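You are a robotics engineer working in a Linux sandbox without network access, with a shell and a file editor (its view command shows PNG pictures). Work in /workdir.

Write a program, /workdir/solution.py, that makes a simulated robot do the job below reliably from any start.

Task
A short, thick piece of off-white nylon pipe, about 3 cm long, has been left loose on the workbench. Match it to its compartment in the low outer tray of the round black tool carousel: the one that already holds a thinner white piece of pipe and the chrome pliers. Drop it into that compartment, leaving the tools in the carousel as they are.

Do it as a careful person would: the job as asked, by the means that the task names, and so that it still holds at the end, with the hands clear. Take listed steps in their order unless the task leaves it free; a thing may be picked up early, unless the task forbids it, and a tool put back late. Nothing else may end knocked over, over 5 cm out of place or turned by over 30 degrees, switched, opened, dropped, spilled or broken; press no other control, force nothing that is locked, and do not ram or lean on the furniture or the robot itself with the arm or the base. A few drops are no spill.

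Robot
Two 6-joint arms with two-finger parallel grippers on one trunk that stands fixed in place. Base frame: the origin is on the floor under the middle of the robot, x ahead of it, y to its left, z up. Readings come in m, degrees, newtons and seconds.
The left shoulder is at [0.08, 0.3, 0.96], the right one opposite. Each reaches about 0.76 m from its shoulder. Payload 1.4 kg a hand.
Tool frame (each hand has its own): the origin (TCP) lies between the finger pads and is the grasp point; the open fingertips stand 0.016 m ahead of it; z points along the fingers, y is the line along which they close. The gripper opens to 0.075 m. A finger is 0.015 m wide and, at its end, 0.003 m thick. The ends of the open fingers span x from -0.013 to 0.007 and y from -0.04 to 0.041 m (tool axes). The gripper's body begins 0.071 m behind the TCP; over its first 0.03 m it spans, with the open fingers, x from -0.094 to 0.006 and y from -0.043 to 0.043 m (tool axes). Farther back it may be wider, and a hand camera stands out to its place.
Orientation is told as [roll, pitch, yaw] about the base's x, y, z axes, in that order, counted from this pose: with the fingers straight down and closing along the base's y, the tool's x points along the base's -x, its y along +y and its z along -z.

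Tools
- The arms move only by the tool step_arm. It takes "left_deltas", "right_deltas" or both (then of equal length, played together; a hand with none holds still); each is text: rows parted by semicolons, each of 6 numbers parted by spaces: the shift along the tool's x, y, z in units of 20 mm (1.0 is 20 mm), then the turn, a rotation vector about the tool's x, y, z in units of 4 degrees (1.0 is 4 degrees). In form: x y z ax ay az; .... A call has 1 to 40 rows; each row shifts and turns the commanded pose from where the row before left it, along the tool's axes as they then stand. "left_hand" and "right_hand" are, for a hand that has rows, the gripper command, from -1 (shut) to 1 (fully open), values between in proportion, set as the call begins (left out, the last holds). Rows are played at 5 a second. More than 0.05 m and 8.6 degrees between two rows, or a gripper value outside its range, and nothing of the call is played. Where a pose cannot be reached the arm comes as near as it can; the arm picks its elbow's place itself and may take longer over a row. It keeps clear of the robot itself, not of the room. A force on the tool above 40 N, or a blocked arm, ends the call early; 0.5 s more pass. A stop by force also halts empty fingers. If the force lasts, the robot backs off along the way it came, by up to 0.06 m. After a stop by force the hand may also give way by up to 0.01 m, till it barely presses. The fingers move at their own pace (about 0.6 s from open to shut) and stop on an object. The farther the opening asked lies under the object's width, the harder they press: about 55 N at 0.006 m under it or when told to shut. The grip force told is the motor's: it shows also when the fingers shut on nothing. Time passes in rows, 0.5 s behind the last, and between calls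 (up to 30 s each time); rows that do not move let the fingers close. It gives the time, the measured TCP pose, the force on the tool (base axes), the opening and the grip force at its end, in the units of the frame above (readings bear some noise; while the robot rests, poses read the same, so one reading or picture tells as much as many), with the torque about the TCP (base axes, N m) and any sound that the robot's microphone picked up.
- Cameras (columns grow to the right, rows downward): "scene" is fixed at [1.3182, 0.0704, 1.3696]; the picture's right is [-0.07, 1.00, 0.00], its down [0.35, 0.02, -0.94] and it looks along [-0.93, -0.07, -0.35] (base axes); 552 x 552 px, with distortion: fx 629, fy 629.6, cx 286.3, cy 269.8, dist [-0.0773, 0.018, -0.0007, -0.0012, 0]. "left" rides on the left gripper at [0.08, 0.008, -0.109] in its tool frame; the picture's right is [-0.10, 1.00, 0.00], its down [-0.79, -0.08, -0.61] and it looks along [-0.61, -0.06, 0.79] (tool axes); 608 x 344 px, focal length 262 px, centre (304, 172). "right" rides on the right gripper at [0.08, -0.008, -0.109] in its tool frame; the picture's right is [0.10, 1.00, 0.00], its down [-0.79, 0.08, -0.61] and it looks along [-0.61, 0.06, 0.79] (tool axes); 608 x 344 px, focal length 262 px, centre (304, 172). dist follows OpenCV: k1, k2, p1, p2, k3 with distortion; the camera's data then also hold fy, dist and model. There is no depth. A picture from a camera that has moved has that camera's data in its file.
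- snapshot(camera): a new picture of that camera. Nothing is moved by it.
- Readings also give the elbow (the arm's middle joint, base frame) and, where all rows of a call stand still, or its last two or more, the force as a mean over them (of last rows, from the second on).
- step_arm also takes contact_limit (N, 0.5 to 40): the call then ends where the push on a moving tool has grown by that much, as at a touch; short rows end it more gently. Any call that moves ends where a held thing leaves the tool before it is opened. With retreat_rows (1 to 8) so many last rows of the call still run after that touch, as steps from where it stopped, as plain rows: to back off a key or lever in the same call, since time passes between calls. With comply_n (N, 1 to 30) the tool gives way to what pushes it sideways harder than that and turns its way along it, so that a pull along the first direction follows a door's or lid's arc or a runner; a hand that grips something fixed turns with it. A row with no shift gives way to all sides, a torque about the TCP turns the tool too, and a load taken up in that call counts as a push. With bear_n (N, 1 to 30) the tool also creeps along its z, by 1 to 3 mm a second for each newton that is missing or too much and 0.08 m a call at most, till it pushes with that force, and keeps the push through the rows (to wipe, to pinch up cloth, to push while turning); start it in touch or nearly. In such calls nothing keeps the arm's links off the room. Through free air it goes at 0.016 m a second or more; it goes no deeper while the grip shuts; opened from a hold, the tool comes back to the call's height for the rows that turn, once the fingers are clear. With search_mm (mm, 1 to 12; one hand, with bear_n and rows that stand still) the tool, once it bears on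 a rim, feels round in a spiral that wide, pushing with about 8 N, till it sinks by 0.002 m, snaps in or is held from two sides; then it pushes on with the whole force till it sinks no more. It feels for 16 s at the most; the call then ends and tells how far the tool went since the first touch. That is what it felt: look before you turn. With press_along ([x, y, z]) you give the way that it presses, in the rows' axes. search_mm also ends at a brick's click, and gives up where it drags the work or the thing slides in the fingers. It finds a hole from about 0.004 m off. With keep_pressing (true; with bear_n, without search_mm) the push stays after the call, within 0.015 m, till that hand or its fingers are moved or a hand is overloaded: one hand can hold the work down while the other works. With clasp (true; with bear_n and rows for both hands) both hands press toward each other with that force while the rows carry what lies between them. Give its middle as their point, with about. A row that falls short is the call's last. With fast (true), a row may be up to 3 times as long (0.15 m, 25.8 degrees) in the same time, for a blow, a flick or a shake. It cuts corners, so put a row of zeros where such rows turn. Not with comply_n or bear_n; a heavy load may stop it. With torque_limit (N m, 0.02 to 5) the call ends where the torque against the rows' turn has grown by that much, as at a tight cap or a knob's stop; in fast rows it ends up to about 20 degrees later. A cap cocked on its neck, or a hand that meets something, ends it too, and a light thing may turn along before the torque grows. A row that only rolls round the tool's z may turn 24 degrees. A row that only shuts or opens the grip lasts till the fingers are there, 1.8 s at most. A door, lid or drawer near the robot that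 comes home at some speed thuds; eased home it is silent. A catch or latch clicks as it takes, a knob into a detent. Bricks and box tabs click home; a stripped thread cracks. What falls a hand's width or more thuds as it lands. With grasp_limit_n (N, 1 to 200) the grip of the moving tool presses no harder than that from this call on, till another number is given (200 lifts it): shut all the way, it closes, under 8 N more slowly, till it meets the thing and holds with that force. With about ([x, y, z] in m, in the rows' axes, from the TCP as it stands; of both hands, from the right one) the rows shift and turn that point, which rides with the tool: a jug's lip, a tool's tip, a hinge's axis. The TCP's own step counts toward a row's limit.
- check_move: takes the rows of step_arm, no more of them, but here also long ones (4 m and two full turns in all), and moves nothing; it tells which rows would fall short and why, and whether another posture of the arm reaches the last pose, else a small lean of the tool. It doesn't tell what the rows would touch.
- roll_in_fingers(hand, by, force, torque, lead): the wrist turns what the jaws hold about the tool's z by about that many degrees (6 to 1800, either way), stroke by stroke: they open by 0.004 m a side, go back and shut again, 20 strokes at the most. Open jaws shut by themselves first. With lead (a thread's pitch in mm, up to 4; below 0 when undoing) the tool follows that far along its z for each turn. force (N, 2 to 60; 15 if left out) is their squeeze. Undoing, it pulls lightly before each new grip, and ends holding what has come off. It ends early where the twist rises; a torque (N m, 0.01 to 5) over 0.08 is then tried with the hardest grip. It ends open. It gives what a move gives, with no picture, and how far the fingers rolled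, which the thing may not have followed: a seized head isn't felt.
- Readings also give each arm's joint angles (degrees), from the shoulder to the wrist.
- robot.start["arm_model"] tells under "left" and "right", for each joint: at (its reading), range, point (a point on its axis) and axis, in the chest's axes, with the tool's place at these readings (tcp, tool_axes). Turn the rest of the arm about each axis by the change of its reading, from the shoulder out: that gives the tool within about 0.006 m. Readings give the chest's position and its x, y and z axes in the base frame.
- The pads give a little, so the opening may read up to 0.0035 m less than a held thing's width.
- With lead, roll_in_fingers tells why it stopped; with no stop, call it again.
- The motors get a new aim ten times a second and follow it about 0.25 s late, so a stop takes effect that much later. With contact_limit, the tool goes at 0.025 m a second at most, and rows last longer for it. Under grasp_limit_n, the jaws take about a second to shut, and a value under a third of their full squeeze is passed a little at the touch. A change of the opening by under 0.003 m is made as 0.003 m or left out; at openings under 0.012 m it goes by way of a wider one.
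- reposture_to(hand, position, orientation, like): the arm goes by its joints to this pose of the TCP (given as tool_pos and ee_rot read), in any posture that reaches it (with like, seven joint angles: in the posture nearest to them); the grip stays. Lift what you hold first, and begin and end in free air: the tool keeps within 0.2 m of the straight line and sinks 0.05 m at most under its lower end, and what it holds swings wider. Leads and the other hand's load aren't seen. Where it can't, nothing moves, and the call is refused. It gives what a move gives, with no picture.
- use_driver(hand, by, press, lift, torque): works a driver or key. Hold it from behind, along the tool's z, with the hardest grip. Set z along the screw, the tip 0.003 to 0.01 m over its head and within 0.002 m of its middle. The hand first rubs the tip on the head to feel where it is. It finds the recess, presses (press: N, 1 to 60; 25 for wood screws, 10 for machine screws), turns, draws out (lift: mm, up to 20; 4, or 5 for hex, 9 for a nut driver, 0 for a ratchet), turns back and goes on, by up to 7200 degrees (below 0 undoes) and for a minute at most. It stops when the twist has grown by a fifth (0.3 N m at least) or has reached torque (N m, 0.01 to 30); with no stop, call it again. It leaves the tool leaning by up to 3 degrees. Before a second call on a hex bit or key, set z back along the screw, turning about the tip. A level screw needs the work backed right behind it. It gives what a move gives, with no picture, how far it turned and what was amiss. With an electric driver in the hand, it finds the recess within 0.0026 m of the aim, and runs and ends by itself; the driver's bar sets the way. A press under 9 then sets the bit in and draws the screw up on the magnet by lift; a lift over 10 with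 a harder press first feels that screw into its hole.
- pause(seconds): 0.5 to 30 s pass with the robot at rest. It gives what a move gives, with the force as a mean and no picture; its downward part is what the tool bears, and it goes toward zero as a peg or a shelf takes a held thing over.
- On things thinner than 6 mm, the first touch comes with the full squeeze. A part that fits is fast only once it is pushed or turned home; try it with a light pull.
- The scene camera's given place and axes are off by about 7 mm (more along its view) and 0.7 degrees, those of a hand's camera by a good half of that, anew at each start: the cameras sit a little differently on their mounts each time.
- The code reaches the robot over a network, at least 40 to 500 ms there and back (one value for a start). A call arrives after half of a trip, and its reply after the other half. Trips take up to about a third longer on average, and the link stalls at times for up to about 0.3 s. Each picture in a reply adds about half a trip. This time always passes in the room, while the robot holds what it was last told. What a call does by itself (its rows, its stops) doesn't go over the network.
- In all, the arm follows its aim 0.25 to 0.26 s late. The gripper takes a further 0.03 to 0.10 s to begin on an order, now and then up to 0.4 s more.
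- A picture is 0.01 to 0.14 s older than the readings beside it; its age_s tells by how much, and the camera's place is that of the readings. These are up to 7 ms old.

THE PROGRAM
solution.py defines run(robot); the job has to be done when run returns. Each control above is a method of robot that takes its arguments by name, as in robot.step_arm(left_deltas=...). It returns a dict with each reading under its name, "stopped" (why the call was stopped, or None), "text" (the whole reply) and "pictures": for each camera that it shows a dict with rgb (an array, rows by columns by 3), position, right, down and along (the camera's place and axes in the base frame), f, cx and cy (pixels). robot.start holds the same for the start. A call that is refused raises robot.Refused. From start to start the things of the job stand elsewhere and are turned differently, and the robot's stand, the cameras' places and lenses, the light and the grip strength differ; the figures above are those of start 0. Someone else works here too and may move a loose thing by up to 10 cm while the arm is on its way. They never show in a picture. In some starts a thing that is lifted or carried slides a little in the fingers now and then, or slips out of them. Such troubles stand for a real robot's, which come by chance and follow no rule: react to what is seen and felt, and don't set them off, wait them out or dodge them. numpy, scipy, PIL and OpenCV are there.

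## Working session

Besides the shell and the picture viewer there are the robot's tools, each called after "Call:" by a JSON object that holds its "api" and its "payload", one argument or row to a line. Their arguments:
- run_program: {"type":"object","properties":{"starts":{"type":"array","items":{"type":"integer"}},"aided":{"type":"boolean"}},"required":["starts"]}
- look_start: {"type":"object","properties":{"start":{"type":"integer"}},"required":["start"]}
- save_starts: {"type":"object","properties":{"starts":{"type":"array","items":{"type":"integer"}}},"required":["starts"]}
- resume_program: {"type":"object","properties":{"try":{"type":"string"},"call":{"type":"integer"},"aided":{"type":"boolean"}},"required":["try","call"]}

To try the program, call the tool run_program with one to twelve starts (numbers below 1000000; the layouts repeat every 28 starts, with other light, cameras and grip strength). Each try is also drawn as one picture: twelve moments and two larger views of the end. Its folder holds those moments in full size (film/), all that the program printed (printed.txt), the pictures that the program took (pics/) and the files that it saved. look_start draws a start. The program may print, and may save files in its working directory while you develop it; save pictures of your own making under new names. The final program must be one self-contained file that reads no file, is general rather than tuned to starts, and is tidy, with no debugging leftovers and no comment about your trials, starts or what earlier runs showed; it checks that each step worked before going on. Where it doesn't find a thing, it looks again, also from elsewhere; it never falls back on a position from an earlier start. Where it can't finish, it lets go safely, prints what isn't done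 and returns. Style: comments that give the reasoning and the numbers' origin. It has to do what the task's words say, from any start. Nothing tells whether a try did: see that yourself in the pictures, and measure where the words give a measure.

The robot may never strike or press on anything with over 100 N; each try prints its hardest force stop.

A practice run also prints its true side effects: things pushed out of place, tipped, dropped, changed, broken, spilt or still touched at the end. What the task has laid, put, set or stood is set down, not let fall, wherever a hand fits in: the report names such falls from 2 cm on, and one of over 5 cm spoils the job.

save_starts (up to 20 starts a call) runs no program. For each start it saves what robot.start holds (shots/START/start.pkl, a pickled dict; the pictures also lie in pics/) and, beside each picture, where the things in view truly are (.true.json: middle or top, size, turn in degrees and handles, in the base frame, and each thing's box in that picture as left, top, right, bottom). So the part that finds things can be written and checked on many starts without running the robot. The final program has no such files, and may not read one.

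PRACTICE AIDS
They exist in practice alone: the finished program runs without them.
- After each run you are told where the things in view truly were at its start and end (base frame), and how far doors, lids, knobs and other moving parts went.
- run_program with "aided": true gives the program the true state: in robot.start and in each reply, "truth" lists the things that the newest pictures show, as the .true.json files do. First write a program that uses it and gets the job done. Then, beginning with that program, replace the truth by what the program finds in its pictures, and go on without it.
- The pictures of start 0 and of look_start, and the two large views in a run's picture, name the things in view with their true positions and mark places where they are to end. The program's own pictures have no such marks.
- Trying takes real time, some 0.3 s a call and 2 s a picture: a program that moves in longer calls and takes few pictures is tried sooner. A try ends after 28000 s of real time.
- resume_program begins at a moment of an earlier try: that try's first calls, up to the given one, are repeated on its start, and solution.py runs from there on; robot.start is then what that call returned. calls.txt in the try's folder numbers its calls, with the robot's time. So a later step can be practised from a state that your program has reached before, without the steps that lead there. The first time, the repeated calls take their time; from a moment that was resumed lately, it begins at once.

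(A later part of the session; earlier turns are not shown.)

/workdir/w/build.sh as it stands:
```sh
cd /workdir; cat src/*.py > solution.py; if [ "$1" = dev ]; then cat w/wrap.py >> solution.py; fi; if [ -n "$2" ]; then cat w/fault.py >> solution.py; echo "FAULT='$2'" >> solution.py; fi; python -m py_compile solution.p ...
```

Call:
{"api": "run_program", "payload": {
  "starts": [219,220,221,222,223,224,225,226,227]
}}

```text
start 219: the program ran to its end; ended at 84 s after 39 calls; force stops 0; side effects: none; picture: runs/017_start219/film.png
truly, at the start (base frame, m): thick nylon spacer middle [0.603, 0.063, 0.863], turned 110.0 degrees; carousel front pocket top [0.668, -0.107, 0.863], turned -145.0 degrees; vice jaw middle [0.43, -0.62, 0.92], slid to 0.0 (shut 0.0, open 0.08); thin nylon spacer middle [0.643, -0.084, 0.875], turned -90.0 degrees; deck hatch plate middle [0.75, -0.36, 0.853], turned -90.0 degrees; chrome flat-nose pliers middle [0.663, -0.056, 0.939], turned -87.0 degrees; tray power lead middle [0.762, 0.305, 0.921], turned to 0.0 degrees (shut 0.0, open -25.0); steel probe middle [0.685, -0.074, 0.947], turned 117.0 degrees; flat-nose pliers handle middle [0.671, -0.056, 0.937], turned to -0.0 degrees (shut 0.0, open 28.0); flat precision screwdriver middle [0.747, -0.126, 0.96], turned 115.0 degrees; round file middle [0.702, -0.055, 0.993], turned 115.0 degrees; wedge gauge middle [0.669, -0.003, 0.882], turned -65.0 degrees; rudder servo wheel middle [0.808, 0.343, 0.954], turned to 0.0 degrees (shut 0.0, open 45.0); steel parts dish middle [0.75, -0.53, 0.871], turned -90.0 degrees; tool carousel middle [0.75, -0.05, 0.894], turned to 0.0 degrees (shut 0.0, open 360.0); flux brush middle [0.728, 0.034, 0.969],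 turned 115.0 degrees
truly, at the end (base frame, m): thick nylon spacer middle [0.679, -0.115, 0.876], turned 117.0 degrees; carousel front pocket top [0.668, -0.107, 0.863], turned -145.0 degrees; vice screw bar middle [0.355, -0.62, 0.896], turned to 0.0 degrees (shut 0.0, open 200.0); vice jaw middle [0.43, -0.62, 0.92], slid to 0.0 (shut 0.0, open 0.08); tray power lead middle [0.762, 0.305, 0.921], turned to 0.0 degrees (shut 0.0, open -25.0)
truly, parts that move: vice jaw slides from 0 (shut) to 80 (open) mm: 0 at the start, 0 to 0 on the way, 0 at the end; tray power lead turns from 0 (shut) to -25 (open) degrees: 0 at the start, 0 to 0 on the way, 0 at the end; flat-nose pliers handle turns from 0 (shut) to 28 (open) degrees: -0 at the start, -0 to -0 on the way, -0 at the end; rudder servo wheel turns from 0 (shut) to 45 (open) degrees: 0 at the start, 0 to 0 on the way, 0 at the end; tool carousel turns from 0 (shut) to 360 (open) degrees: 0 at the start, 0 to 0.1 on the way, 0 at the end; plane servo wheel turns from 0 (shut) to 45 (open) degrees: -0 at the start, -0 to -0 on the way, -0 at the end; vice screw bar turns from 0 (shut) to 200 (open) degrees: 0 at the start, 0 to 0 on the way, 0 at the end
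Done: the thick pipe is in the compartment with the thin pipe and the pliers.

start 220: the program ran to its end; ended at 68 s after 33 calls; force stops 0; side effects: none; picture: runs/017_start220/film.png
truly, at the start (base frame, m): thick nylon spacer middle [0.456, 0.063, 0.863], turned 142.0 degrees; carousel front pocket top [0.618, -0.107, 0.863], turned -145.0 degrees; thin nylon spacer middle [0.593, -0.084, 0.875], turned -90.0 degrees; deck hatch plate middle [0.7, -0.36, 0.853], turned -90.0 degrees; tray power lead middle [0.712, 0.305, 0.921], turned to 0.0 degrees (shut 0.0, open -25.0); chrome flat-nose pliers middle [0.613, -0.056, 0.939], turned -87.0 degrees; steel probe middle [0.635, -0.074, 0.947], turned 117.0 degrees; flat-nose pliers handle middle [0.621, -0.056, 0.937], turned to -0.0 degrees (shut 0.0, open 28.0); notched glue spreader middle [0.667, 0.066, 0.899], turned -163.0 degrees; flat precision screwdriver middle [0.697, -0.126, 0.96], turned 115.0 degrees; round file middle [0.652, -0.055, 0.993], turned 115.0 degrees; wedge gauge middle [0.619, -0.003, 0.882], turned -65.0 degrees; steel parts dish middle [0.7, -0.53, 0.871], turned -90.0 degrees; thin hex key middle [0.772, 0.223, 0.851], turned -90.0 degrees; small steel hex key middle [0.759, 0.167, 0.866], turned -54.0 degrees; tool carousel middle [0.7, -0.05, 0.894], turned to 0.0 degrees (shut 0.0, open 360.0)
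truly, at the end (base frame, m): thick nylon spacer middle [0.627, -0.117, 0.876], turned 145.0 degrees; carousel front pocket top [0.618, -0.107, 0.863], turned -145.0 degrees; vice jaw middle [0.38, -0.62, 0.92], slid to 0.0 (shut 0.0, open 0.08); tray power lead middle [0.712, 0.305, 0.921], turned to 0.0 degrees (shut 0.0, open -25.0); deck hatch plate middle [0.7, -0.36, 0.853], turned -90.0 degrees; thin nylon spacer middle [0.593, -0.084, 0.875], turned -90.0 degrees; steel probe middle [0.636, -0.074, 0.947], turned 117.0 degrees; steel parts dish middle [0.7, -0.53, 0.871], turned -90.0 degrees; chrome flat-nose pliers middle [0.613, -0.057, 0.939], turned -87.0 degrees; rudder servo wheel middle [0.758, 0.343, 0.954], turned to 0.0 degrees (shut 0.0, open 45.0); flat-nose pliers handle middle [0.621, -0.056, 0.937], turned to -0.0 degrees (shut 0.0, open 28.0)
truly, parts that move: tray power lead turns from 0 (shut) to -25 (open) degrees: 0 at the start, 0 to 0 on the way, 0 at the end; flat-nose pliers handle turns from 0 (shut) to 28 (open) degrees: -0 at the start, -0 to -0 on the way, -0 at the end; tool carousel turns from 0 (shut) to 360 (open) degrees: 0 at the start, 0 to 0 on the way, 0 at the end; rudder servo wheel turns from 0 (shut) to 45 (open) degrees: 0 at the start, 0 to 0 on the way, 0 at the end; vice jaw slides from 0 (shut) to 80 (open) mm: 0 at the start, 0 to 0 on the way, 0 at the end
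Done: the thick pipe is in the compartment with the thin pipe and the pliers.

start 221: the program ran to its end; ended at 123 s after 51 calls; force stops 0; side effects: none; picture: runs/017_start221/film.png
truly, at the start (base frame, m): thick nylon spacer middle [0.552, 0.071, 0.863], turned -42.0 degrees; carousel front pocket top [0.568, -0.107, 0.863], turned -145.0 degrees; deck hatch plate middle [0.65, -0.36, 0.853], turned -90.0 degrees; thin nylon spacer middle [0.543, -0.084, 0.875], turned -90.0 degrees; steel probe middle [0.585, -0.074, 0.947], turned 117.0 degrees; chrome flat-nose pliers middle [0.563, -0.056, 0.939], turned -87.0 degrees; flat-nose pliers handle middle [0.571, -0.056, 0.937], turned to -0.0 degrees (shut 0.0, open 28.0); flat precision screwdriver middle [0.647, -0.126, 0.96], turned 115.0 degrees; notched glue spreader middle [0.617, 0.066, 0.899], turned -163.0 degrees; vice jaw middle [0.33, -0.62, 0.92], slid to 0.0 (shut 0.0, open 0.08); round file middle [0.602, -0.055, 0.993], turned 115.0 degrees; steel parts dish middle [0.65, -0.53, 0.871], turned -90.0 degrees; wedge gauge middle [0.569, -0.003, 0.882], turned -65.0 degrees; vice screw bar middle [0.255, -0.62, 0.896], turned to 0.0 degrees (shut 0.0, open 200.0); small steel hex key middle [0.709, 0.167, 0.866], turned -54.0 degrees; mini tube cutter middle [0.642, 0.042, 0.875], turned -65.0 degrees
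truly, at the end (base frame, m): thick nylon spacer middle [0.576, -0.117, 0.876], turned -37.0 degrees; carousel front pocket top [0.568, -0.107, 0.863], turned -145.0 degrees; vice jaw middle [0.33, -0.62, 0.92], slid to 0.0 (shut 0.0, open 0.08); vice screw bar middle [0.255, -0.62, 0.896], turned to 0.0 degrees (shut 0.0, open 200.0); deck hatch plate middle [0.65, -0.36, 0.853], turned -90.0 degrees; steel parts dish middle [0.65, -0.53, 0.871], turned -90.0 degrees; thin nylon spacer middle [0.543, -0.084, 0.875], turned -90.0 degrees; steel probe middle [0.585, -0.074, 0.947], turned 117.0 degrees; chrome flat-nose pliers middle [0.563, -0.057, 0.939], turned -87.0 degrees; flat-nose pliers handle middle [0.571, -0.056, 0.937], turned to -0.0 degrees (shut 0.0, open 28.0); flat precision screwdriver middle [0.647, -0.126, 0.96], turned 115.0 degrees; round file middle [0.602, -0.055, 0.993], turned 115.0 degrees; submarine drive tray middle [0.743, 0.412, 0.912], turned -90.0 degrees; notched glue spreader middle [0.617, 0.066, 0.899], turned -163.0 degrees
truly, parts that move: flat-nose pliers handle turns from 0 (shut) to 28 (open) degrees: -0 at the start, -0 to -0 on the way, -0 at the end; vice jaw slides from 0 (shut) to 80 (open) mm: 0 at the start, 0 to 0 on the way, 0 at the end; vice screw bar turns from 0 (shut) to 200 (open) degrees: 0 at the start, 0 to 0 on the way, 0 at the end; tray power lead turns from 0 (shut) to -25 (open) degrees: 0 at the start, 0 to 0 on the way, 0 at the end; tool carousel turns from 0 (shut) to 360 (open) degrees: 0 at the start, 0 to 0 on the way, 0 at the end; rudder servo wheel turns from 0 (shut) to 45 (open) degrees: 0 at the start, 0 to 0 on the way, 0 at the end; plane servo wheel turns from 0 (shut) to 45 (open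) degrees: -0 at the start, -0 to -0 on the way, -0 at the end
Done: the thick pipe is in the compartment with the thin pipe and the pliers.

start 222: the program ran to its end; ended at 64 s after 32 calls; force stops 0; side effects: none; picture: runs/017_start222/film.png
truly, at the start (base frame, m): thick nylon spacer middle [0.46, -0.072, 0.863], turned 136.0 degrees; carousel front pocket top [0.568, -0.157, 0.863], turned -145.0 degrees; thin nylon spacer middle [0.543, -0.134, 0.875], turned -90.0 degrees; chrome flat-nose pliers middle [0.563, -0.106, 0.939], turned -87.0 degrees; steel probe middle [0.585, -0.124, 0.947], turned 117.0 degrees; flat-nose pliers handle middle [0.571, -0.106, 0.937], turned to -0.0 degrees (shut 0.0, open 28.0); tray power lead middle [0.662, 0.255, 0.921], turned to 0.0 degrees (shut 0.0, open -25.0); deck hatch plate middle [0.65, -0.41, 0.853], turned -90.0 degrees; flat precision screwdriver middle [0.647, -0.176, 0.96], turned 115.0 degrees; round file middle [0.602, -0.105, 0.993], turned 115.0 degrees; wedge gauge middle [0.569, -0.053, 0.882], turned -65.0 degrees; tool carousel middle [0.65, -0.1, 0.894], turned to 0.0 degrees (shut 0.0, open 360.0); cross precision screwdriver middle [0.705, -0.153, 0.96], turned 116.0 degrees; hull end cap middle [0.635, 0.55, 0.858], turned -90.0 degrees; submarine drive tray middle [0.743, 0.362, 0.912], turned -90.0 degrees; thin hex key middle [0.722, 0.173, 0.851], turned -90.0 degrees
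truly, at the end (base frame, m): thick nylon spacer middle [0.576, -0.168, 0.876], turned 148.0 degrees; carousel front pocket top [0.568, -0.157, 0.863], turned -145.0 degrees; thin nylon spacer middle [0.543, -0.134, 0.875], turned -90.0 degrees; deck hatch plate middle [0.65, -0.41, 0.853], turned -90.0 degrees; steel probe middle [0.586, -0.124, 0.947], turned 117.0 degrees; chrome flat-nose pliers middle [0.563, -0.106, 0.939], turned -87.0 degrees; tray power lead middle [0.662, 0.255, 0.921], turned to 0.0 degrees (shut 0.0, open -25.0); flat-nose pliers handle middle [0.571, -0.106, 0.937], turned to -0.0 degrees (shut 0.0, open 28.0); hull end cap middle [0.635, 0.55, 0.858], turned -90.0 degrees; flat precision screwdriver middle [0.647, -0.176, 0.96], turned 115.0 degrees; round file middle [0.602, -0.105, 0.993], turned 115.0 degrees; rudder servo wheel middle [0.708, 0.293, 0.954], turned to 0.0 degrees (shut 0.0, open 45.0); steel parts dish middle [0.65, -0.58, 0.871], turned -90.0 degrees; plane servo wheel middle [0.732, 0.307, 0.953], turned to -0.0 degrees (shut 0.0, open 45.0); rudder push rod middle [0.746, 0.434, 0.959], slid to -0.0 (shut 0.0, open 0.007); submarine drive tray middle [0.743, 0.362, 0.912], turned -90.0 degrees
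truly, parts that move: flat-nose pliers handle turns from 0 (shut) to 28 (open) degrees: -0 at the start, -0 to -0 on the way, -0 at the end; tray power lead turns from 0 (shut) to -25 (open) degrees: 0 at the start, 0 to 0 on the way, 0 at the end; tool carousel turns from 0 (shut) to 360 (open) degrees: 0 at the start, 0 to 0 on the way, -0 at the end; rudder servo wheel turns from 0 (shut) to 45 (open) degrees: 0 at the start, 0 to 0 on the way, 0 at the end; plane servo wheel turns from 0 (shut) to 45 (open) degrees: -0 at the start, -0 to -0 on the way, -0 at the end; rudder push rod slides from 0 (shut) to 7 (open) mm: -0 at the start, -0 to -0 on the way, -0 at the end
Done: the thick pipe is in the compartment with the thin pipe and the pliers.

start 223: the program ran to its end; ended at 144 s after 58 calls; force stops 0; side effects: none; picture: runs/017_start223/film.png
truly, at the start (base frame, m): thick nylon spacer middle [0.656, 0.073, 0.863], turned -138.0 degrees; carousel front pocket top [0.668, -0.107, 0.863], turned -145.0 degrees; thin nylon spacer middle [0.643, -0.084, 0.875], turned -90.0 degrees; chrome flat-nose pliers middle [0.663, -0.056, 0.939], turned -87.0 degrees; tray power lead middle [0.762, 0.305, 0.921], turned to 0.0 degrees (shut 0.0, open -25.0); steel probe middle [0.685, -0.074, 0.947], turned 117.0 degrees; flat-nose pliers handle middle [0.671, -0.056, 0.937], turned to -0.0 degrees (shut 0.0, open 28.0); notched glue spreader middle [0.717, 0.066, 0.899], turned -163.0 degrees; flat precision screwdriver middle [0.747, -0.126, 0.96], turned 115.0 degrees; round file middle [0.702, -0.055, 0.993], turned 115.0 degrees; wedge gauge middle [0.669, -0.003, 0.882], turned -65.0 degrees; rudder servo wheel middle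 [0.808, 0.343, 0.954], turned to 0.0 degrees (shut 0.0, open 45.0); steel parts dish middle [0.75, -0.53, 0.871], turned -90.0 degrees; tool carousel middle [0.75, -0.05, 0.894], turned to 0.0 degrees (shut 0.0, open 360.0); flux brush middle [0.728, 0.034, 0.969], turned 115.0 degrees; wooden dowel middle [0.735, 0.025, 0.962], turned 114.0 degrees
truly, at the end (base frame, m): thick nylon spacer middle [0.677, -0.117, 0.876], turned -143.0 degrees; carousel front pocket top [0.668, -0.107, 0.863], turned -145.0 degrees; vice screw bar middle [0.355, -0.62, 0.896], turned to 0.0 degrees (shut 0.0, open 200.0); vice jaw middle [0.43, -0.62, 0.92], slid to 0.0 (shut 0.0, open 0.08)
truly, parts that move: tray power lead turns from 0 (shut) to -25 (open) degrees: 0 at the start, 0 to 0 on the way, 0 at the end; flat-nose pliers handle turns from 0 (shut) to 28 (open) degrees: -0 at the start, -0 to -0 on the way, -0 at the end; rudder servo wheel turns from 0 (shut) to 45 (open) degrees: 0 at the start, 0 to 0 on the way, 0 at the end; tool carousel turns from 0 (shut) to 360 (open) degrees: 0 at the start, 0 to 0 on the way, 0 at the end; plane servo wheel turns from 0 (shut) to 45 (open) degrees: -0 at the start, -0 to -0 on the way, -0 at the end; vice jaw slides from 0 (shut) to 80 (open) mm: 0 at the start, 0 to 0 on the way, 0 at the end; vice screw bar turns from 0 (shut) to 200 (open) degrees: 0 at the start, 0 to 0 on the way, 0 at the end
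Trying again: the pipe is no longer under the hand.
Done: the thick pipe is in the compartment with the thin pipe and the pliers.

start 224: the program ran to its end; ended at 80 s after 36 calls; force stops 0; side effects: none; picture: runs/017_start224/film.png
truly, at the start (base frame, m): thick nylon spacer middle [0.608, 0.103, 0.863], turned 41.0 degrees; carousel front pocket top [0.668, -0.107, 0.863], turned -145.0 degrees; vice jaw middle [0.43, -0.62, 0.92], slid to 0.0 (shut 0.0, open 0.08); thin nylon spacer middle [0.643, -0.084, 0.875], turned -90.0 degrees; deck hatch plate middle [0.75, -0.36, 0.853], turned -90.0 degrees; chrome flat-nose pliers middle [0.663, -0.056, 0.939], turned -87.0 degrees; tray power lead middle [0.762, 0.305, 0.921], turned to 0.0 degrees (shut 0.0, open -25.0); steel probe middle [0.685, -0.074, 0.947], turned 117.0 degrees; flat-nose pliers handle middle [0.671, -0.056, 0.937], turned to -0.0 degrees (shut 0.0, open 28.0); flat precision screwdriver middle [0.747, -0.126, 0.96], turned 115.0 degrees; round file middle [0.702, -0.055, 0.993], turned 115.0 degrees; wedge gauge middle [0.669, -0.003, 0.882], turned -65.0 degrees; rudder servo wheel middle [0.808, 0.343, 0.954], turned to 0.0 degrees (shut 0.0, open 45.0); steel parts dish middle [0.75, -0.53, 0.871], turned -90.0 degrees; tool carousel middle [0.75, -0.05, 0.894], turned to 0.0 degrees (shut 0.0, open 360.0); flux brush middle [0.728, 0.034, 0.969], turned 115.0 degrees
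truly, at the end (base frame, m): thick nylon spacer middle [0.677, -0.119, 0.876], turned 51.0 degrees; carousel front pocket top [0.668, -0.107, 0.863], turned -145.0 degrees; vice screw bar middle [0.355, -0.62, 0.896], turned to 0.0 degrees (shut 0.0, open 200.0); vice jaw middle [0.43, -0.62, 0.92], slid to 0.0 (shut 0.0, open 0.08); tray power lead middle [0.762, 0.305, 0.921], turned to 0.0 degrees (shut 0.0, open -25.0)
truly, parts that move: vice jaw slides from 0 (shut) to 80 (open) mm: 0 at the start, 0 to 0 on the way, 0 at the end; tray power lead turns from 0 (shut) to -25 (open) degrees: 0 at the start, 0 to 0 on the way, 0 at the end; flat-nose pliers handle turns from 0 (shut) to 28 (open) degrees: -0 at the start, -0 to -0 on the way, -0 at the end; rudder servo wheel turns from 0 (shut) to 45 (open) degrees: 0 at the start, 0 to 0 on the way, 0 at the end; tool carousel turns from 0 (shut) to 360 (open) degrees: 0 at the start, 0 to 0 on the way, 0 at the end; plane servo wheel turns from 0 (shut) to 45 (open) degrees: -0 at the start, -0 to -0 on the way, -0 at the end; vice screw bar turns from 0 (shut) to 200 (open) degrees: 0 at the start, 0 to 0 on the way, 0 at the end
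Done: the thick pipe is in the compartment with the thin pipe and the pliers.

start 225: the program ran to its end; ended at 78 s after 33 calls; force stops 0; side effects: none; picture: runs/017_start225/film.png
truly, at the start (base frame, m): thick nylon spacer middle [0.422, 0.197, 0.863], turned 178.0 degrees; carousel front pocket top [0.568, -0.107, 0.863], turned -145.0 degrees; thin nylon spacer middle [0.543, -0.084, 0.875], turned -90.0 degrees; deck hatch plate middle [0.65, -0.36, 0.853], turned -90.0 degrees; tray power lead middle [0.662, 0.305, 0.921], turned to 0.0 degrees (shut 0.0, open -25.0); steel probe middle [0.585, -0.074, 0.947], turned 117.0 degrees; chrome flat-nose pliers middle [0.563, -0.056, 0.939], turned -87.0 degrees; flat-nose pliers handle middle [0.571, -0.056, 0.937], turned to -0.0 degrees (shut 0.0, open 28.0); flat precision screwdriver middle [0.647, -0.126, 0.96], turned 115.0 degrees; notched glue spreader middle [0.617, 0.066, 0.899], turned -163.0 degrees; round file middle [0.602, -0.055, 0.993], turned 115.0 degrees; thin hex key middle [0.722, 0.223, 0.851], turned -90.0 degrees; steel parts dish middle [0.65, -0.53, 0.871], turned -90.0 degrees; wedge gauge middle [0.569, -0.003, 0.882], turned -65.0 degrees; small steel hex key middle [0.709, 0.167, 0.866], turned -54.0 degrees; tool carousel middle [0.65, -0.05, 0.894], turned to 0.0 degrees (shut 0.0, open 360.0)
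truly, at the end (base frame, m): thick nylon spacer middle [0.578, -0.117, 0.876], turned 166.0 degrees; carousel front pocket top [0.568, -0.107, 0.863], turned -145.0 degrees; vice jaw middle [0.33, -0.62, 0.92], slid to 0.0 (shut 0.0, open 0.08); tray power lead middle [0.662, 0.305, 0.921], turned to 0.0 degrees (shut 0.0, open -25.0); deck hatch plate middle [0.65, -0.36, 0.853], turned -90.0 degrees; rudder servo wheel middle [0.708, 0.343, 0.954], turned to 0.0 degrees (shut 0.0, open 45.0); steel parts dish middle [0.65, -0.53, 0.871], turned -90.0 degrees; thin nylon spacer middle [0.543, -0.084, 0.875], turned -90.0 degrees; steel probe middle [0.585, -0.074, 0.947], turned 117.0 degrees; chrome flat-nose pliers middle [0.563, -0.056, 0.939], turned -87.0 degrees; plane servo wheel middle [0.732, 0.357, 0.953], turned to -0.0 degrees (shut 0.0, open 45.0); flat-nose pliers handle middle [0.571, -0.056, 0.937], turned to -0.0 degrees (shut 0.0, open 28.0); flat precision screwdriver middle [0.647, -0.126, 0.96], turned 115.0 degrees; round file middle [0.602, -0.055, 0.993], turned 115.0 degrees; rudder push rod middle [0.746, 0.484, 0.959], slid to -0.0 (shut 0.0, open 0.007); submarine drive tray middle [0.743, 0.412, 0.912], turned -90.0 degrees
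truly, parts that move: tray power lead turns from 0 (shut) to -25 (open) degrees: 0 at the start, 0 to 0 on the way, 0 at the end; flat-nose pliers handle turns from 0 (shut) to 28 (open) degrees: -0 at the start, -0 to -0 on the way, -0 at the end; tool carousel turns from 0 (shut) to 360 (open) degrees: 0 at the start, 0 to 0 on the way, 0 at the end; rudder servo wheel turns from 0 (shut) to 45 (open) degrees: 0 at the start, 0 to 0 on the way, 0 at the end; plane servo wheel turns from 0 (shut) to 45 (open) degrees: -0 at the start, -0 to -0 on the way, -0 at the end; rudder push rod slides from 0 (shut) to 7 (open) mm: -0 at the start, -0 to -0 on the way, -0 at the end; vice jaw slides from 0 (shut) to 80 (open) mm: 0 at the start, 0 to 0 on the way, 0 at the end
Done: the thick pipe is in the compartment with the thin pipe and the pliers.

start 226: the program ran to its end; ended at 98 s after 41 calls; force stops 0; side effects: none; picture: runs/017_start226/film.png
truly, at the start (base frame, m): thick nylon spacer middle [0.45, 0.076, 0.863], turned -32.0 degrees; carousel front pocket top [0.618, -0.157, 0.863], turned -145.0 degrees; thin nylon spacer middle [0.593, -0.134, 0.875], turned -90.0 degrees; chrome flat-nose pliers middle [0.613, -0.106, 0.939], turned -87.0 degrees; flat-nose pliers handle middle [0.621, -0.106, 0.937], turned to -0.0 degrees (shut 0.0, open 28.0); steel probe middle [0.635, -0.124, 0.947], turned 117.0 degrees; deck hatch plate middle [0.7, -0.41, 0.853], turned -90.0 degrees; flat precision screwdriver middle [0.697, -0.176, 0.96], turned 115.0 degrees; round file middle [0.652, -0.105, 0.993], turned 115.0 degrees; wedge gauge middle [0.619, -0.053, 0.882], turned -65.0 degrees; tool carousel middle [0.7, -0.1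, 0.894], turned to 0.0 degrees (shut 0.0, open 360.0); hull end cap middle [0.685, 0.55, 0.858], turned -90.0 degrees; cross precision screwdriver middle [0.755, -0.153, 0.96], turned 116.0 degrees; detail brush middle [0.682, -0.054, 0.997], turned 115.0 degrees; notched glue spreader middle [0.667, 0.016, 0.899], turned -163.0 degrees; thin hex key middle [0.772, 0.173, 0.851], turned -90.0 degrees
truly, at the end (base frame, m): thick nylon spacer middle [0.629, -0.167, 0.876], turned -29.0 degrees; carousel front pocket top [0.618, -0.157, 0.863], turned -145.0 degrees; vice jaw middle [0.38, -0.67, 0.92], slid to 0.0 (shut 0.0, open 0.08); thin nylon spacer middle [0.593, -0.134, 0.875], turned -90.0 degrees; chrome flat-nose pliers middle [0.613, -0.106, 0.939], turned -87.0 degrees; steel probe middle [0.635, -0.124, 0.947], turned 117.0 degrees; flat-nose pliers handle middle [0.621, -0.106, 0.937], turned to -0.0 degrees (shut 0.0, open 28.0); deck hatch plate middle [0.7, -0.41, 0.853], turned -90.0 degrees; tray power lead middle [0.712, 0.255, 0.921], turned to 0.0 degrees (shut 0.0, open -25.0); round file middle [0.652, -0.105, 0.993], turned 115.0 degrees; hull end cap middle [0.685, 0.55, 0.858], turned -90.0 degrees; flat precision screwdriver middle [0.697, -0.176, 0.96], turned 115.0 degrees; rudder servo wheel middle [0.758, 0.293, 0.954], turned to 0.0 degrees (shut 0.0, open 45.0)
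truly, parts that move: flat-nose pliers handle turns from 0 (shut) to 28 (open) degrees: -0 at the start, -0 to -0 on the way, -0 at the end; tool carousel turns from 0 (shut) to 360 (open) degrees: 0 at the start, 0 to 0 on the way, 0 at the end; tray power lead turns from 0 (shut) to -25 (open) degrees: 0 at the start, 0 to 0 on the way, 0 at the end; vice jaw slides from 0 (shut) to 80 (open) mm: 0 at the start, 0 to 0 on the way, 0 at the end; rudder servo wheel turns from 0 (shut) to 45 (open) degrees: 0 at the start, 0 to 0 on the way, 0 at the end
Trying again: the pipe is no longer under the hand.
Done: the thick pipe is in the compartment with the thin pipe and the pliers.

start 227: the program ran to its end; ended at 73 s after 32 calls; force stops 0; side effects: none; picture: runs/017_start227/film.png
truly, at the start (base frame, m): thick nylon spacer middle [0.377, 0.126, 0.863], turned -29.0 degrees; tray power lead middle [0.662, 0.305, 0.921], turned to 0.0 degrees (shut 0.0, open -25.0); chrome flat-nose pliers middle [0.563, -0.056, 0.939], turned -87.0 degrees; flat-nose pliers handle middle [0.571, -0.056, 0.937], turned to -0.0 degrees (shut 0.0, open 28.0); flat precision screwdriver middle [0.647, -0.126, 0.96], turned 115.0 degrees; notched glue spreader middle [0.617, 0.066, 0.899], turned -163.0 degrees; round file middle [0.602, -0.055, 0.993], turned 115.0 degrees; steel parts dish middle [0.65, -0.53, 0.871], turned -90.0 degrees; wedge gauge middle [0.569, -0.003, 0.882], turned -65.0 degrees; small steel hex key middle [0.709, 0.167, 0.866], turned -54.0 degrees; tool carousel middle [0.65, -0.05, 0.894], turned to 0.0 degrees (shut 0.0, open 360.0); mini tube cutter middle [0.642, 0.042, 0.875], turned -65.0 degrees; medium steel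 hex key middle [0.713, 0.166, 0.867], turned -54.0 degrees; hex key holder middle [0.728, 0.161, 0.857], turned -54.0 degrees; large steel hex key middle [0.718, 0.164, 0.865], turned -54.0 degrees; flux brush middle [0.628, 0.034, 0.969], turned 115.0 degrees
truly, at the end (base frame, m): thick nylon spacer middle [0.575, -0.116, 0.876], turned -41.0 degrees; carousel front pocket top [0.568, -0.107, 0.863], turned -145.0 degrees; vice jaw middle [0.33, -0.62, 0.92], slid to 0.0 (shut 0.0, open 0.08); vice screw bar middle [0.255, -0.62, 0.896], turned to 0.0 degrees (shut 0.0, open 200.0); tray power lead middle [0.662, 0.305, 0.921], turned to 0.0 degrees (shut 0.0, open -25.0); deck hatch plate middle [0.65, -0.36, 0.853], turned -90.0 degrees; rudder servo wheel middle [0.708, 0.343, 0.954], turned to 0.0 degrees (shut 0.0, open 45.0); steel parts dish middle [0.65, -0.53, 0.871], turned -90.0 degrees; steel probe middle [0.586, -0.074, 0.947], turned 117.0 degrees; chrome flat-nose pliers middle [0.563, -0.057, 0.939], turned -87.0 degrees; plane servo wheel middle [0.732, 0.357, 0.953], turned to -0.0 degrees (shut 0.0, open 45.0); flat-nose pliers handle middle [0.571, -0.056, 0.937], turned to -0.0 degrees (shut 0.0, open 28.0); flat precision screwdriver middle [0.647, -0.126, 0.96], turned 115.0 degrees; round file middle [0.602, -0.055, 0.993], turned 115.0 degrees; submarine drive tray middle [0.743, 0.412, 0.912], turned -90.0 degrees; rudder push rod middle [0.746, 0.484, 0.959], slid to -0.0 (shut 0.0, open 0.007)
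truly, parts that move: tray power lead turns from 0 (shut) to -25 (open) degrees: 0 at the start, 0 to 0 on the way, 0 at the end; flat-nose pliers handle turns from 0 (shut) to 28 (open) degrees: -0 at the start, -0 to -0 on the way, -0 at the end; tool carousel turns from 0 (shut) to 360 (open) degrees: 0 at the start, 0 to 0 on the way, 0 at the end; rudder servo wheel turns from 0 (shut) to 45 (open) degrees: 0 at the start, 0 to 0 on the way, 0 at the end; vice jaw slides from 0 (shut) to 80 (open) mm: 0 at the start, 0 to 0 on the way, 0 at the end; vice screw bar turns from 0 (shut) to 200 (open) degrees: 0 at the start, 0 to 0 on the way, 0 at the end; plane servo wheel turns from 0 (shut) to 45 (open) degrees: -0 at the start, -0 to -0 on the way, -0 at the end; rudder push rod slides from 0 (shut) to 7 (open) mm: -0 at the start, -0 to -0 on the way, -0 at the end
Done: the thick pipe is in the compartment with the thin pipe and the pliers.
```

```bash
cd /workdir && ls runs/016_start210 runs/016_start210/pics | head -60; cut -c1-200 runs/016_start210/calls.txt | tail -22; cat w/sheet.py; cat w/sum.py; cat w/wrap.py
```

```text
runs/016_start210:
calls.txt
film
film.png
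pics
printed.txt
solution.py

runs/016_start210/pics:
000_left.json
000_left.png
000_right.json
000_right.png
000_scene.json
000_scene.png
002_left.json
002_left.png
004_right.json
004_right.png
008_left.json
008_left.png
009_right.json
009_right.png
010_scene.json
010_scene.png
014_right.json
014_right.png
016_right.json
016_right.png
020_left.json
020_left.png
023_left.json
023_left.png
036_left.json
036_left.png
040_right.json
040_right.png
043_right.json
043_right.png
051_right.json
051_right.png
062_right.json
062_right.png
28 60.9 s step_arm
29 61.0 s snapshot
30 67.9 s step_arm
31 72.8 s step_arm
32 72.9 s snapshot
33 75.9 s step_arm
34 76.0 s snapshot
35 79.1 s step_arm
36 81.3 s step_arm
37 83.7 s step_arm
38 86.3 s step_arm
39 89.1 s step_arm
40 89.2 s snapshot
41 93.2 s step_arm
42 95.9 s step_arm
43 97.3 s step_arm
44 99.3 s step_arm
45 102.2 s step_arm
46 104.0 s step_arm
47 106.0 s step_arm
48 106.1 s snapshot
49 111.3 s step_arm
import sys,cv2,numpy as np
fs=sys.argv[2:];n=int(sys.argv[1])
ims=[]
for f in fs:
    im=cv2.imread(f)
    if im.shape[0]!=344: im=cv2.resize(im,(344,344)); im=np.pad(im,((0,0),(0,264),(0,0)))
    cv2.putText(im,f.replace('runs/','').replace('pics/',''),(2,338),0,.45,(255,255,0));ims.append(im)
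ims+=[ims[0]*0]*(-len(ims)%n)
cv2.imwrite('/workdir/w/z.png',np.vstack([np.hstack(ims[i:i+n]) for i in range(0,len(ims),n)]))
import sys,glob,re
for d in sorted(glob.glob(f'/workdir/runs/{sys.argv[1]}_*')):
    try: L=open(d+'/log.txt').read().split('\n')
    except: continue
    g=lambda k:[l for l in L if k in l]
    sc=lambda k:[l.rsplit(',',1)[1].strip(' )') for l in g(k+' (')]
    tr=[];
    for l in g('snapshot'):
        m=re.search(r'\[[-\d., ]+\]$',l)
        if m and (not tr or tr[-1]!=m[0]): tr.append(m[0])
    rel=[re.search(r'miss (\[.*?\])',l)[1] for l in g('set_opening')]
    print(d.split('/')[-1],'views',len(g('view ')),'nolink',len(g('links []'))-1,[l.split('ment')[1] for l in g('find_compartment')],'refit',sc('refit_pipe'),'held',[l.split('(')[1].split(']')[0] for l in g('fit_held (')],sc('fit_held'),'tray',[l.split()[-1] for l in g('shows_in_tray')],'miss',*rel,'|',*tr)


# ---- development wrapper
import pickle as _pk, traceback as _tb, time as _time
_run = run
class _Spy:
    def __init__(s, robot):
        s.r=robot; s.start=robot.start; s.Refused=robot.Refused; s.log=[('start',{},robot.start,'')]; s.f=open('log.txt','w'); s.job=None
    def __getattr__(s,name):
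        def call(**k):
            where='/'.join(f.name for f in _tb.extract_stack()[:-1] if f.name not in('run','do','<module>','play','<listcomp>','go_alone','move','look','match_compartment','sight_pipe') and f.filename==_tb.extract_stack()[-1].filename)
            r=getattr(s.r,name)(**k); s.log.append((name,k,r,where))
            n=len(s.log)-1
            if name=='step_arm':
                h='left' if 'left_deltas' in k else 'right'
                s.pending=(n,h,r,where,k[h+'_deltas'].count(';')+1)
            else:
                t=[t for t in (r.get('truth') or []) if isinstance(t,dict) and t.get('name')=='thick nylon spacer']
                print(n,name,k,where,t[0].get('centre') if t else '',file=s.f,flush=True)
            return r
        return call
def _r(v,k=1): return np.round(np.array(v)*1000,k).tolist()
def run(robot):
    spy=_Spy(robot); G=globals(); T0=_time.process_time()
    def say(*a): print('     ',*a,file=spy.f,flush=True)
    play0=Hand.play
    def play(self,*a,**k):
        try: return play0(self,*a,**k)
        finally:
            n,h,r,where,rows=spy.pending
            print(n,'%.1f'%r['time_s'],h[0],where,rows,'tip',_r(tip_of(self.pose)),'miss',_r(tip_of(self.pose)-tip_of(self.goal)),'F',r[h+'_contact_force'],'w',r[h+'_width'],r['stopped'] or '',[l for l in r['text'].split('\n') if not l.startswith(('left','right','time_s','chest'))] or '',file=spy.f,flush=True)
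    Hand.play=play
    move0=Hand.move
    def move(self,*a,**k):
        self.goal=a[-1]; return move0(self,*a,**k)
    Hand.move=move
    def spy_fn(name,fmt):
        f0=G[name]
        def f(*a,**k):
            r=f0(*a,**k); say(name,fmt(r) if r is not None else None); return r
        G[name]=f
    P=lambda p:(_r(p.centre),np.round(p.axis,2).tolist(),round(float(p.score),2))
    spy_fn('find_pipes',lambda r:[P(p) for p in r[:3] if p.score>.55]); spy_fn('refit_pipe',P)
    spy_fn('find_carousel',_r); spy_fn('fit_rim',_r); spy_fn('find_compartment',lambda c:[float(v) for v in c])
    for n_ in ('fit_held','pipe_in_tray'):
        if n_ in G: spy_fn(n_,P)
    spy_fn('shows_in_tray',bool)
    add0=BenchMap.add
    def add(self,v):
        r=add0(self,v); n=len(self.views)-1
        spy.log[-1][2].setdefault('errs',{})[v.camera]=(v.error.copy(),v.mount.pos.copy() if v.mount else None)
        say('view',v.camera,'err',np.degrees(v.error[:3]).round(2).tolist(),_r(v.error[3:]),'links',[len(p[0]) for (a,b),p in self.links.items() if a==n],'tips',len(v.mount.sightings) if v.mount else '')
        return r
    BenchMap.add=add
    try: _run(spy)
    except Exception: print(_tb.format_exc()[-900:]); say(_tb.format_exc())
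    say('cpu',_time.process_time()-T0)
    _pk.dump(spy.log,open('log.pkl','wb'))
```

View /workdir/runs/016_start210/film.png

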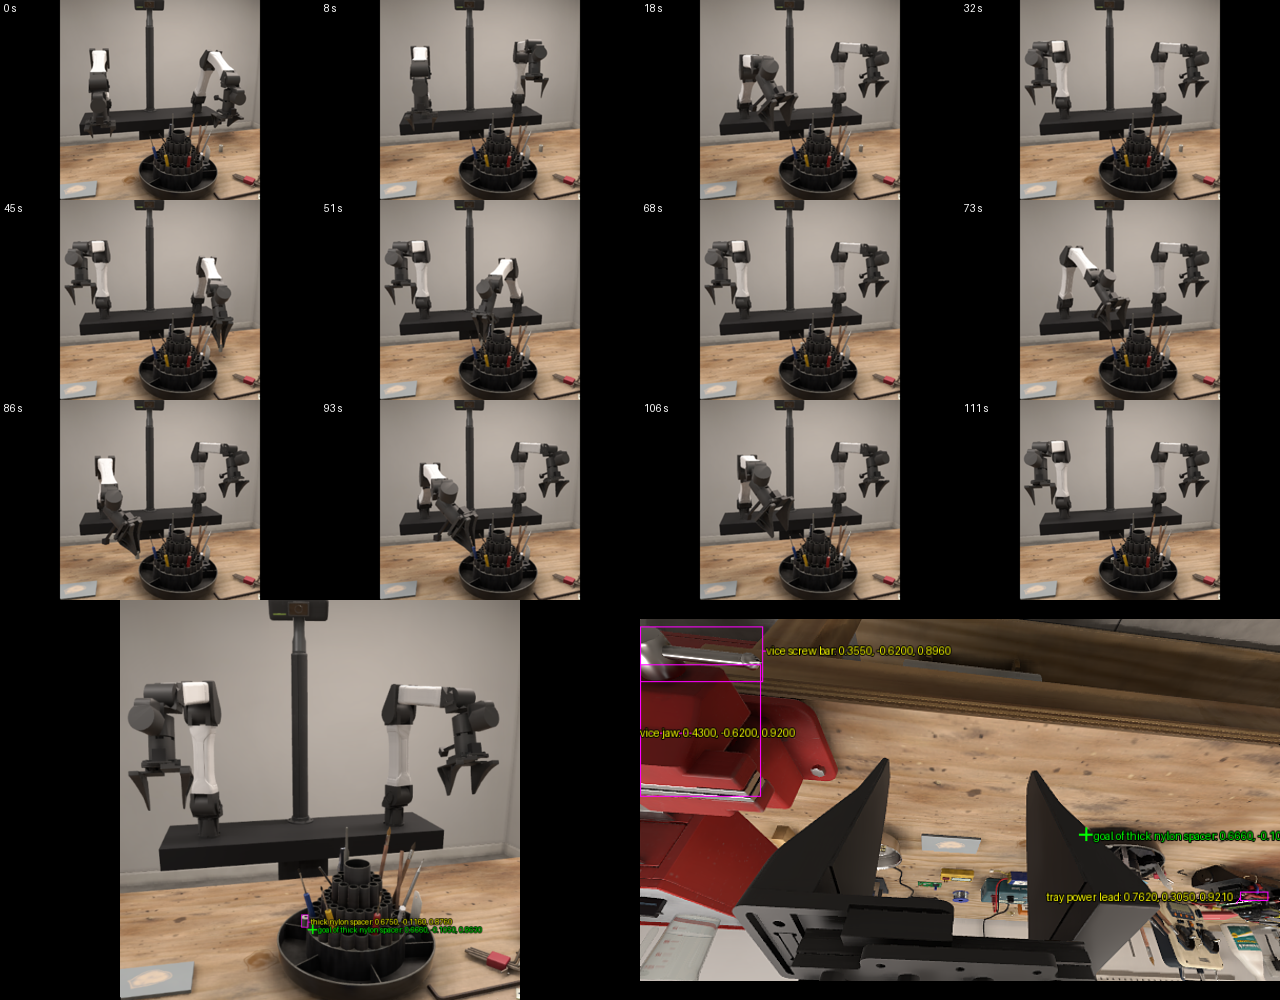

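```bash
cd /workdir && cp solution.py w/clean_28of28.py && sh w/build.sh dev
```

```text
1302 solution.py
```

Call:
{"api": "run_program", "payload": {
  "starts": [210,216],
  "aided": true
}}

```text
start 210: the program ran to its end; ended at 91 s after 37 calls; force stops 0; side effects: none; picture: runs/018_start210/film.png
truly, at the start (base frame, m): thick nylon spacer middle [0.609, 0.18, 0.863], turned -52.0 degrees; carousel front pocket top [0.668, -0.107, 0.863], turned -145.0 degrees; deck hatch plate middle [0.75, -0.36, 0.853], turned -90.0 degrees; chrome flat-nose pliers middle [0.663, -0.056, 0.939], turned -87.0 degrees; steel probe middle [0.685, -0.074, 0.947], turned 117.0 degrees; flat-nose pliers handle middle [0.671, -0.056, 0.937], turned to -0.0 degrees (shut 0.0, open 28.0); notched glue spreader middle [0.717, 0.066, 0.899], turned -163.0 degrees; flat precision screwdriver middle [0.747, -0.126, 0.96], turned 115.0 degrees; round file middle [0.702, -0.055, 0.993], turned 115.0 degrees; steel parts dish middle [0.75, -0.53, 0.871], turned -90.0 degrees; mini tube cutter middle [0.742, 0.042, 0.875], turned -65.0 degrees; flux brush middle [0.728, 0.034, 0.969], turned 115.0 degrees; tool carousel middle [0.75, -0.05, 0.894], turned to 0.0 degrees (shut 0.0, open 360.0); thin hex key middle [0.822, 0.223, 0.851], turned -90.0 degrees; wooden dowel middle [0.735, 0.025, 0.962], turned 114.0 degrees; small steel hex key middle [0.809, 0.167, 0.866], turned -54.0 degrees
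truly, at the end (base frame, m): thick nylon spacer middle [0.676, -0.121, 0.876], turned -48.0 degrees; vice screw bar middle [0.355, -0.62, 0.896], turned to 0.0 degrees (shut 0.0, open 200.0); vice jaw middle [0.43, -0.62, 0.92], slid to 0.0 (shut 0.0, open 0.08)
truly, parts that move: flat-nose pliers handle turns from 0 (shut) to 28 (open) degrees: -0 at the start, -0 to -0 on the way, -0 at the end; tool carousel turns from 0 (shut) to 360 (open) degrees: 0 at the start, 0 to 0 on the way, 0 at the end; tray power lead turns from 0 (shut) to -25 (open) degrees: 0 at the start, 0 to 0 on the way, 0 at the end; vice screw bar turns from 0 (shut) to 200 (open) degrees: 0 at the start, 0 to 0 on the way, 0 at the end; vice jaw slides from 0 (shut) to 80 (open) mm: 0 at the start, 0 to 0 on the way, 0 at the end
Done: the thick pipe is in the compartment with the thin pipe and the pliers.

start 216: the program ran to its end; ended at 115 s after 49 calls; force stops 0; side effects: none; picture: runs/018_start216/film.png
truly, at the start (base frame, m): thick nylon spacer middle [0.604, 0.19, 0.863], turned -128.0 degrees; carousel front pocket top [0.618, -0.057, 0.863], turned -145.0 degrees; vice screw bar middle [0.305, -0.57, 0.896], turned to 0.0 degrees (shut 0.0, open 200.0); deck hatch plate middle [0.7, -0.31, 0.853], turned -90.0 degrees; tray power lead middle [0.712, 0.355, 0.921], turned to 0.0 degrees (shut 0.0, open -25.0); notched glue spreader middle [0.667, 0.116, 0.899], turned -163.0 degrees; wedge gauge middle [0.619, 0.047, 0.882], turned -65.0 degrees; steel parts dish middle [0.7, -0.48, 0.871], turned -90.0 degrees; mini tube cutter middle [0.692, 0.092, 0.875], turned -65.0 degrees; flux brush middle [0.678, 0.084, 0.969], turned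 115.0 degrees; steel probe middle [0.635, -0.024, 0.947], turned 117.0 degrees; chrome flat-nose pliers middle [0.613, -0.006, 0.939], turned -87.0 degrees; wooden dowel middle [0.685, 0.075, 0.962], turned 114.0 degrees; thin hex key middle [0.772, 0.273, 0.851], turned -90.0 degrees; flat precision screwdriver middle [0.697, -0.076, 0.96], turned 115.0 degrees; small steel hex key middle [0.759, 0.217, 0.866], turned -54.0 degrees
truly, at the end (base frame, m): thick nylon spacer middle [0.628, -0.065, 0.876], turned -146.0 degrees; carousel front pocket top [0.618, -0.057, 0.863], turned -145.0 degrees; vice jaw middle [0.38, -0.57, 0.92], slid to 0.0 (shut 0.0, open 0.08); vice screw bar middle [0.305, -0.57, 0.896], turned to 0.0 degrees (shut 0.0, open 200.0); tray power lead middle [0.712, 0.355, 0.921], turned to 0.0 degrees (shut 0.0, open -25.0); deck hatch plate middle [0.7, -0.31, 0.853], turned -90.0 degrees; steel parts dish middle [0.7, -0.48, 0.871], turned -90.0 degrees; notched glue spreader middle [0.667, 0.116, 0.899], turned -163.0 degrees
truly, parts that move: vice screw bar turns from 0 (shut) to 200 (open) degrees: 0 at the start, 0 to 0 on the way, 0 at the end; tray power lead turns from 0 (shut) to -25 (open) degrees: 0 at the start, 0 to 0 on the way, 0 at the end; flat-nose pliers handle turns from 0 (shut) to 28 (open) degrees: -0 at the start, -0 to -0 on the way, -0 at the end; tool carousel turns from 0 (shut) to 360 (open) degrees: 0 at the start, 0 to 0 on the way, 0 at the end; rudder servo wheel turns from 0 (shut) to 45 (open) degrees: 0 at the start, 0 to 0 on the way, 0 at the end; vice jaw slides from 0 (shut) to 80 (open) mm: 0 at the start, 0 to 0 on the way, 0 at the end
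Done: the thick pipe is in the compartment with the thin pipe and the pliers.
```

```bash
cd /workdir && ls runs/016_start216/pics/*.png | tail -4; tail -14 runs/016_start216/calls.txt; python w/sheet.py 2 $(ls runs/016_start210/pics/*.png | tail -4) $(ls runs/016_start216/pics/*.png | tail -4); grep -n "deliver\|withdraw\|fit_held\|fit_rim" runs/018_start210/log.txt | cut -c1-220;  grep -n "deliver\|withdraw\|fit_held\|fit_rim" runs/018_start216/log.txt | cut -c1-220
```

```text
runs/016_start216/pics/041_right.png
runs/016_start216/pics/043_right.png
runs/016_start216/pics/052_right.png
runs/016_start216/pics/061_right.png
36 82.3 s step_arm
37 84.6 s step_arm
38 87.4 s step_arm
39 90.3 s step_arm
40 91.8 s step_arm
41 92.0 s snapshot
42 96.2 s step_arm
43 99.0 s step_arm
44 101.1 s step_arm
45 104.0 s step_arm
46 105.9 s step_arm
47 108.1 s step_arm
48 108.3 s snapshot
49 113.4 s step_arm
23:      fit_rim [753.2, -51.5, 888.8]
27:      fit_rim [753.2, -51.5, 888.8]
53:27 66.6 r deliver/travel 22 tip [628.0, -167.9, 882.1] miss [0.4, -1.2, -0.2] F [-5.8, 0.5, -0.3] w 0.0148  
54:28 69.5 r deliver/creep 9 tip [634.6, -161.1, 912.7] miss [-0.3, -1.2, -2.4] F [-3.3, -0.6, -1.3] w 0.0148  
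55:29 snapshot {'camera': 'right'} deliver [0.632, -0.161, 0.912]
57:      fit_rim [754.0, -50.8, 888.8]
58:      fit_held ([6.0, 0.0, 16.2], [-0.77, 0.0, -0.64], 1.22)
59:30 73.6 r deliver/creep 15 tip [680.2, -120.1, 914.9] miss [0.7, -1.1, 0.8] F [-8.5, -1.8, -0.3] w 0.0148  
60:31 76.3 r deliver/creep 10 tip [679.3, -120.3, 881.1] miss [-0.2, -1.3, 1.4] F [0.0, -0.7, 1.3] w 0.0148  
61:32 78.4 r deliver/release/set_opening 6 tip [679.1, -120.6, 878.2] miss [-0.4, -1.6, -1.5] F [-2.4, 0.1, 1.1] w 0.0289  
62:33 81.2 r clear_hands/withdraw 8 tip [676.6, -123.2, 896.1] miss [-0.3, -0.6, -7.1] F [0.2, -0.1, -2.0] w 0.0289  
63:34 83.2 r clear_hands/withdraw 7 tip [624.6, -169.4, 935.9] miss [-3.0, -1.4, -7.3] F [-3.5, 0.9, -2.8] w 0.0289  
64:35 85.2 r is_delivered/look_at/travel 4 tip [627.6, -156.7, 961.6] miss [0.1, -0.3, 1.7] F [-7.0, -2.2, -2.7] w 0.0751  
65:36 snapshot {'camera': 'right'} is_delivered/look_at [0.676, -0.121, 0.876]
23:      fit_rim [696.0, 2.3, 888.8]
27:      fit_rim [696.2, 2.0, 888.8]
50:26 58.4 l clear_hands/withdraw 8 tip [474.7, 4.1, 886.9] miss [0.2, 0.9, -2.8] F [-1.2, -0.2, -2.5] w 0.0285  
51:27 60.3 l clear_hands/withdraw 6 tip [421.2, 42.3, 928.9] miss [1.1, 0.1, -0.8] F [3.7, -2.8, 1.0] w 0.0285  
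68:38 88.1 r deliver/travel 10 tip [569.8, -110.8, 882.1] miss [0.5, 1.5, 0.9] F [-4.4, -0.2, -0.5] w 0.0147  
69:39 91.0 r deliver/creep 9 tip [576.7, -105.5, 909.9] miss [-0.1, 0.1, -4.1] F [-0.8, -0.4, -2.4] w 0.0147  
70:40 92.5 r deliver/creep 4 tip [575.8, -105.4, 912.0] miss [-1.0, 0.2, -2.0] F [0.0, -0.2, -2.2] w 0.0147  
71:41 snapshot {'camera': 'right'} deliver [0.579, -0.105, 0.913]
73:      fit_rim [697.2, 2.5, 888.8]
74:      fit_held ([6.1, -0.0, 16.7], [-0.77, 0.0, -0.64], 1.21)
75:42 97.2 r deliver/creep 15 tip [622.2, -65.4, 915.9] miss [0.3, -0.2, 1.4] F [0.6, -0.9, 0.7] w 0.0147  
76:43 100.0 r deliver/creep 10 tip [621.9, -65.2, 880.0] miss [0.0, 0.0, 0.1] F [0.1, -0.7, 2.3] w 0.0147  
77:44 102.1 r deliver/release/set_opening 6 tip [622.2, -65.2, 880.1] miss [0.4, -0.0, 0.2] F [1.0, -0.1, 1.7] w 0.0286  
78:45 105.0 r clear_hands/withdraw 8 tip [619.6, -66.8, 901.6] miss [-0.4, 0.4, -3.5] F [-0.5, 0.1, -2.2] w 0.0286  
79:46 106.9 r clear_hands/withdraw 6 tip [568.6, -109.6, 944.3] miss [-1.4, 2.3, -0.8] F [4.2, 2.9, 0.3] w 0.0286  
80:47 109.1 r is_delivered/look_at/travel 6 tip [572.0, -109.5, 983.2] miss [2.1, -3.0, 0.8] F [-8.5, -2.9, -3.7] w 0.0747  
81:48 snapshot {'camera': 'right'} is_delivered/look_at [0.628, -0.065, 0.876]
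```

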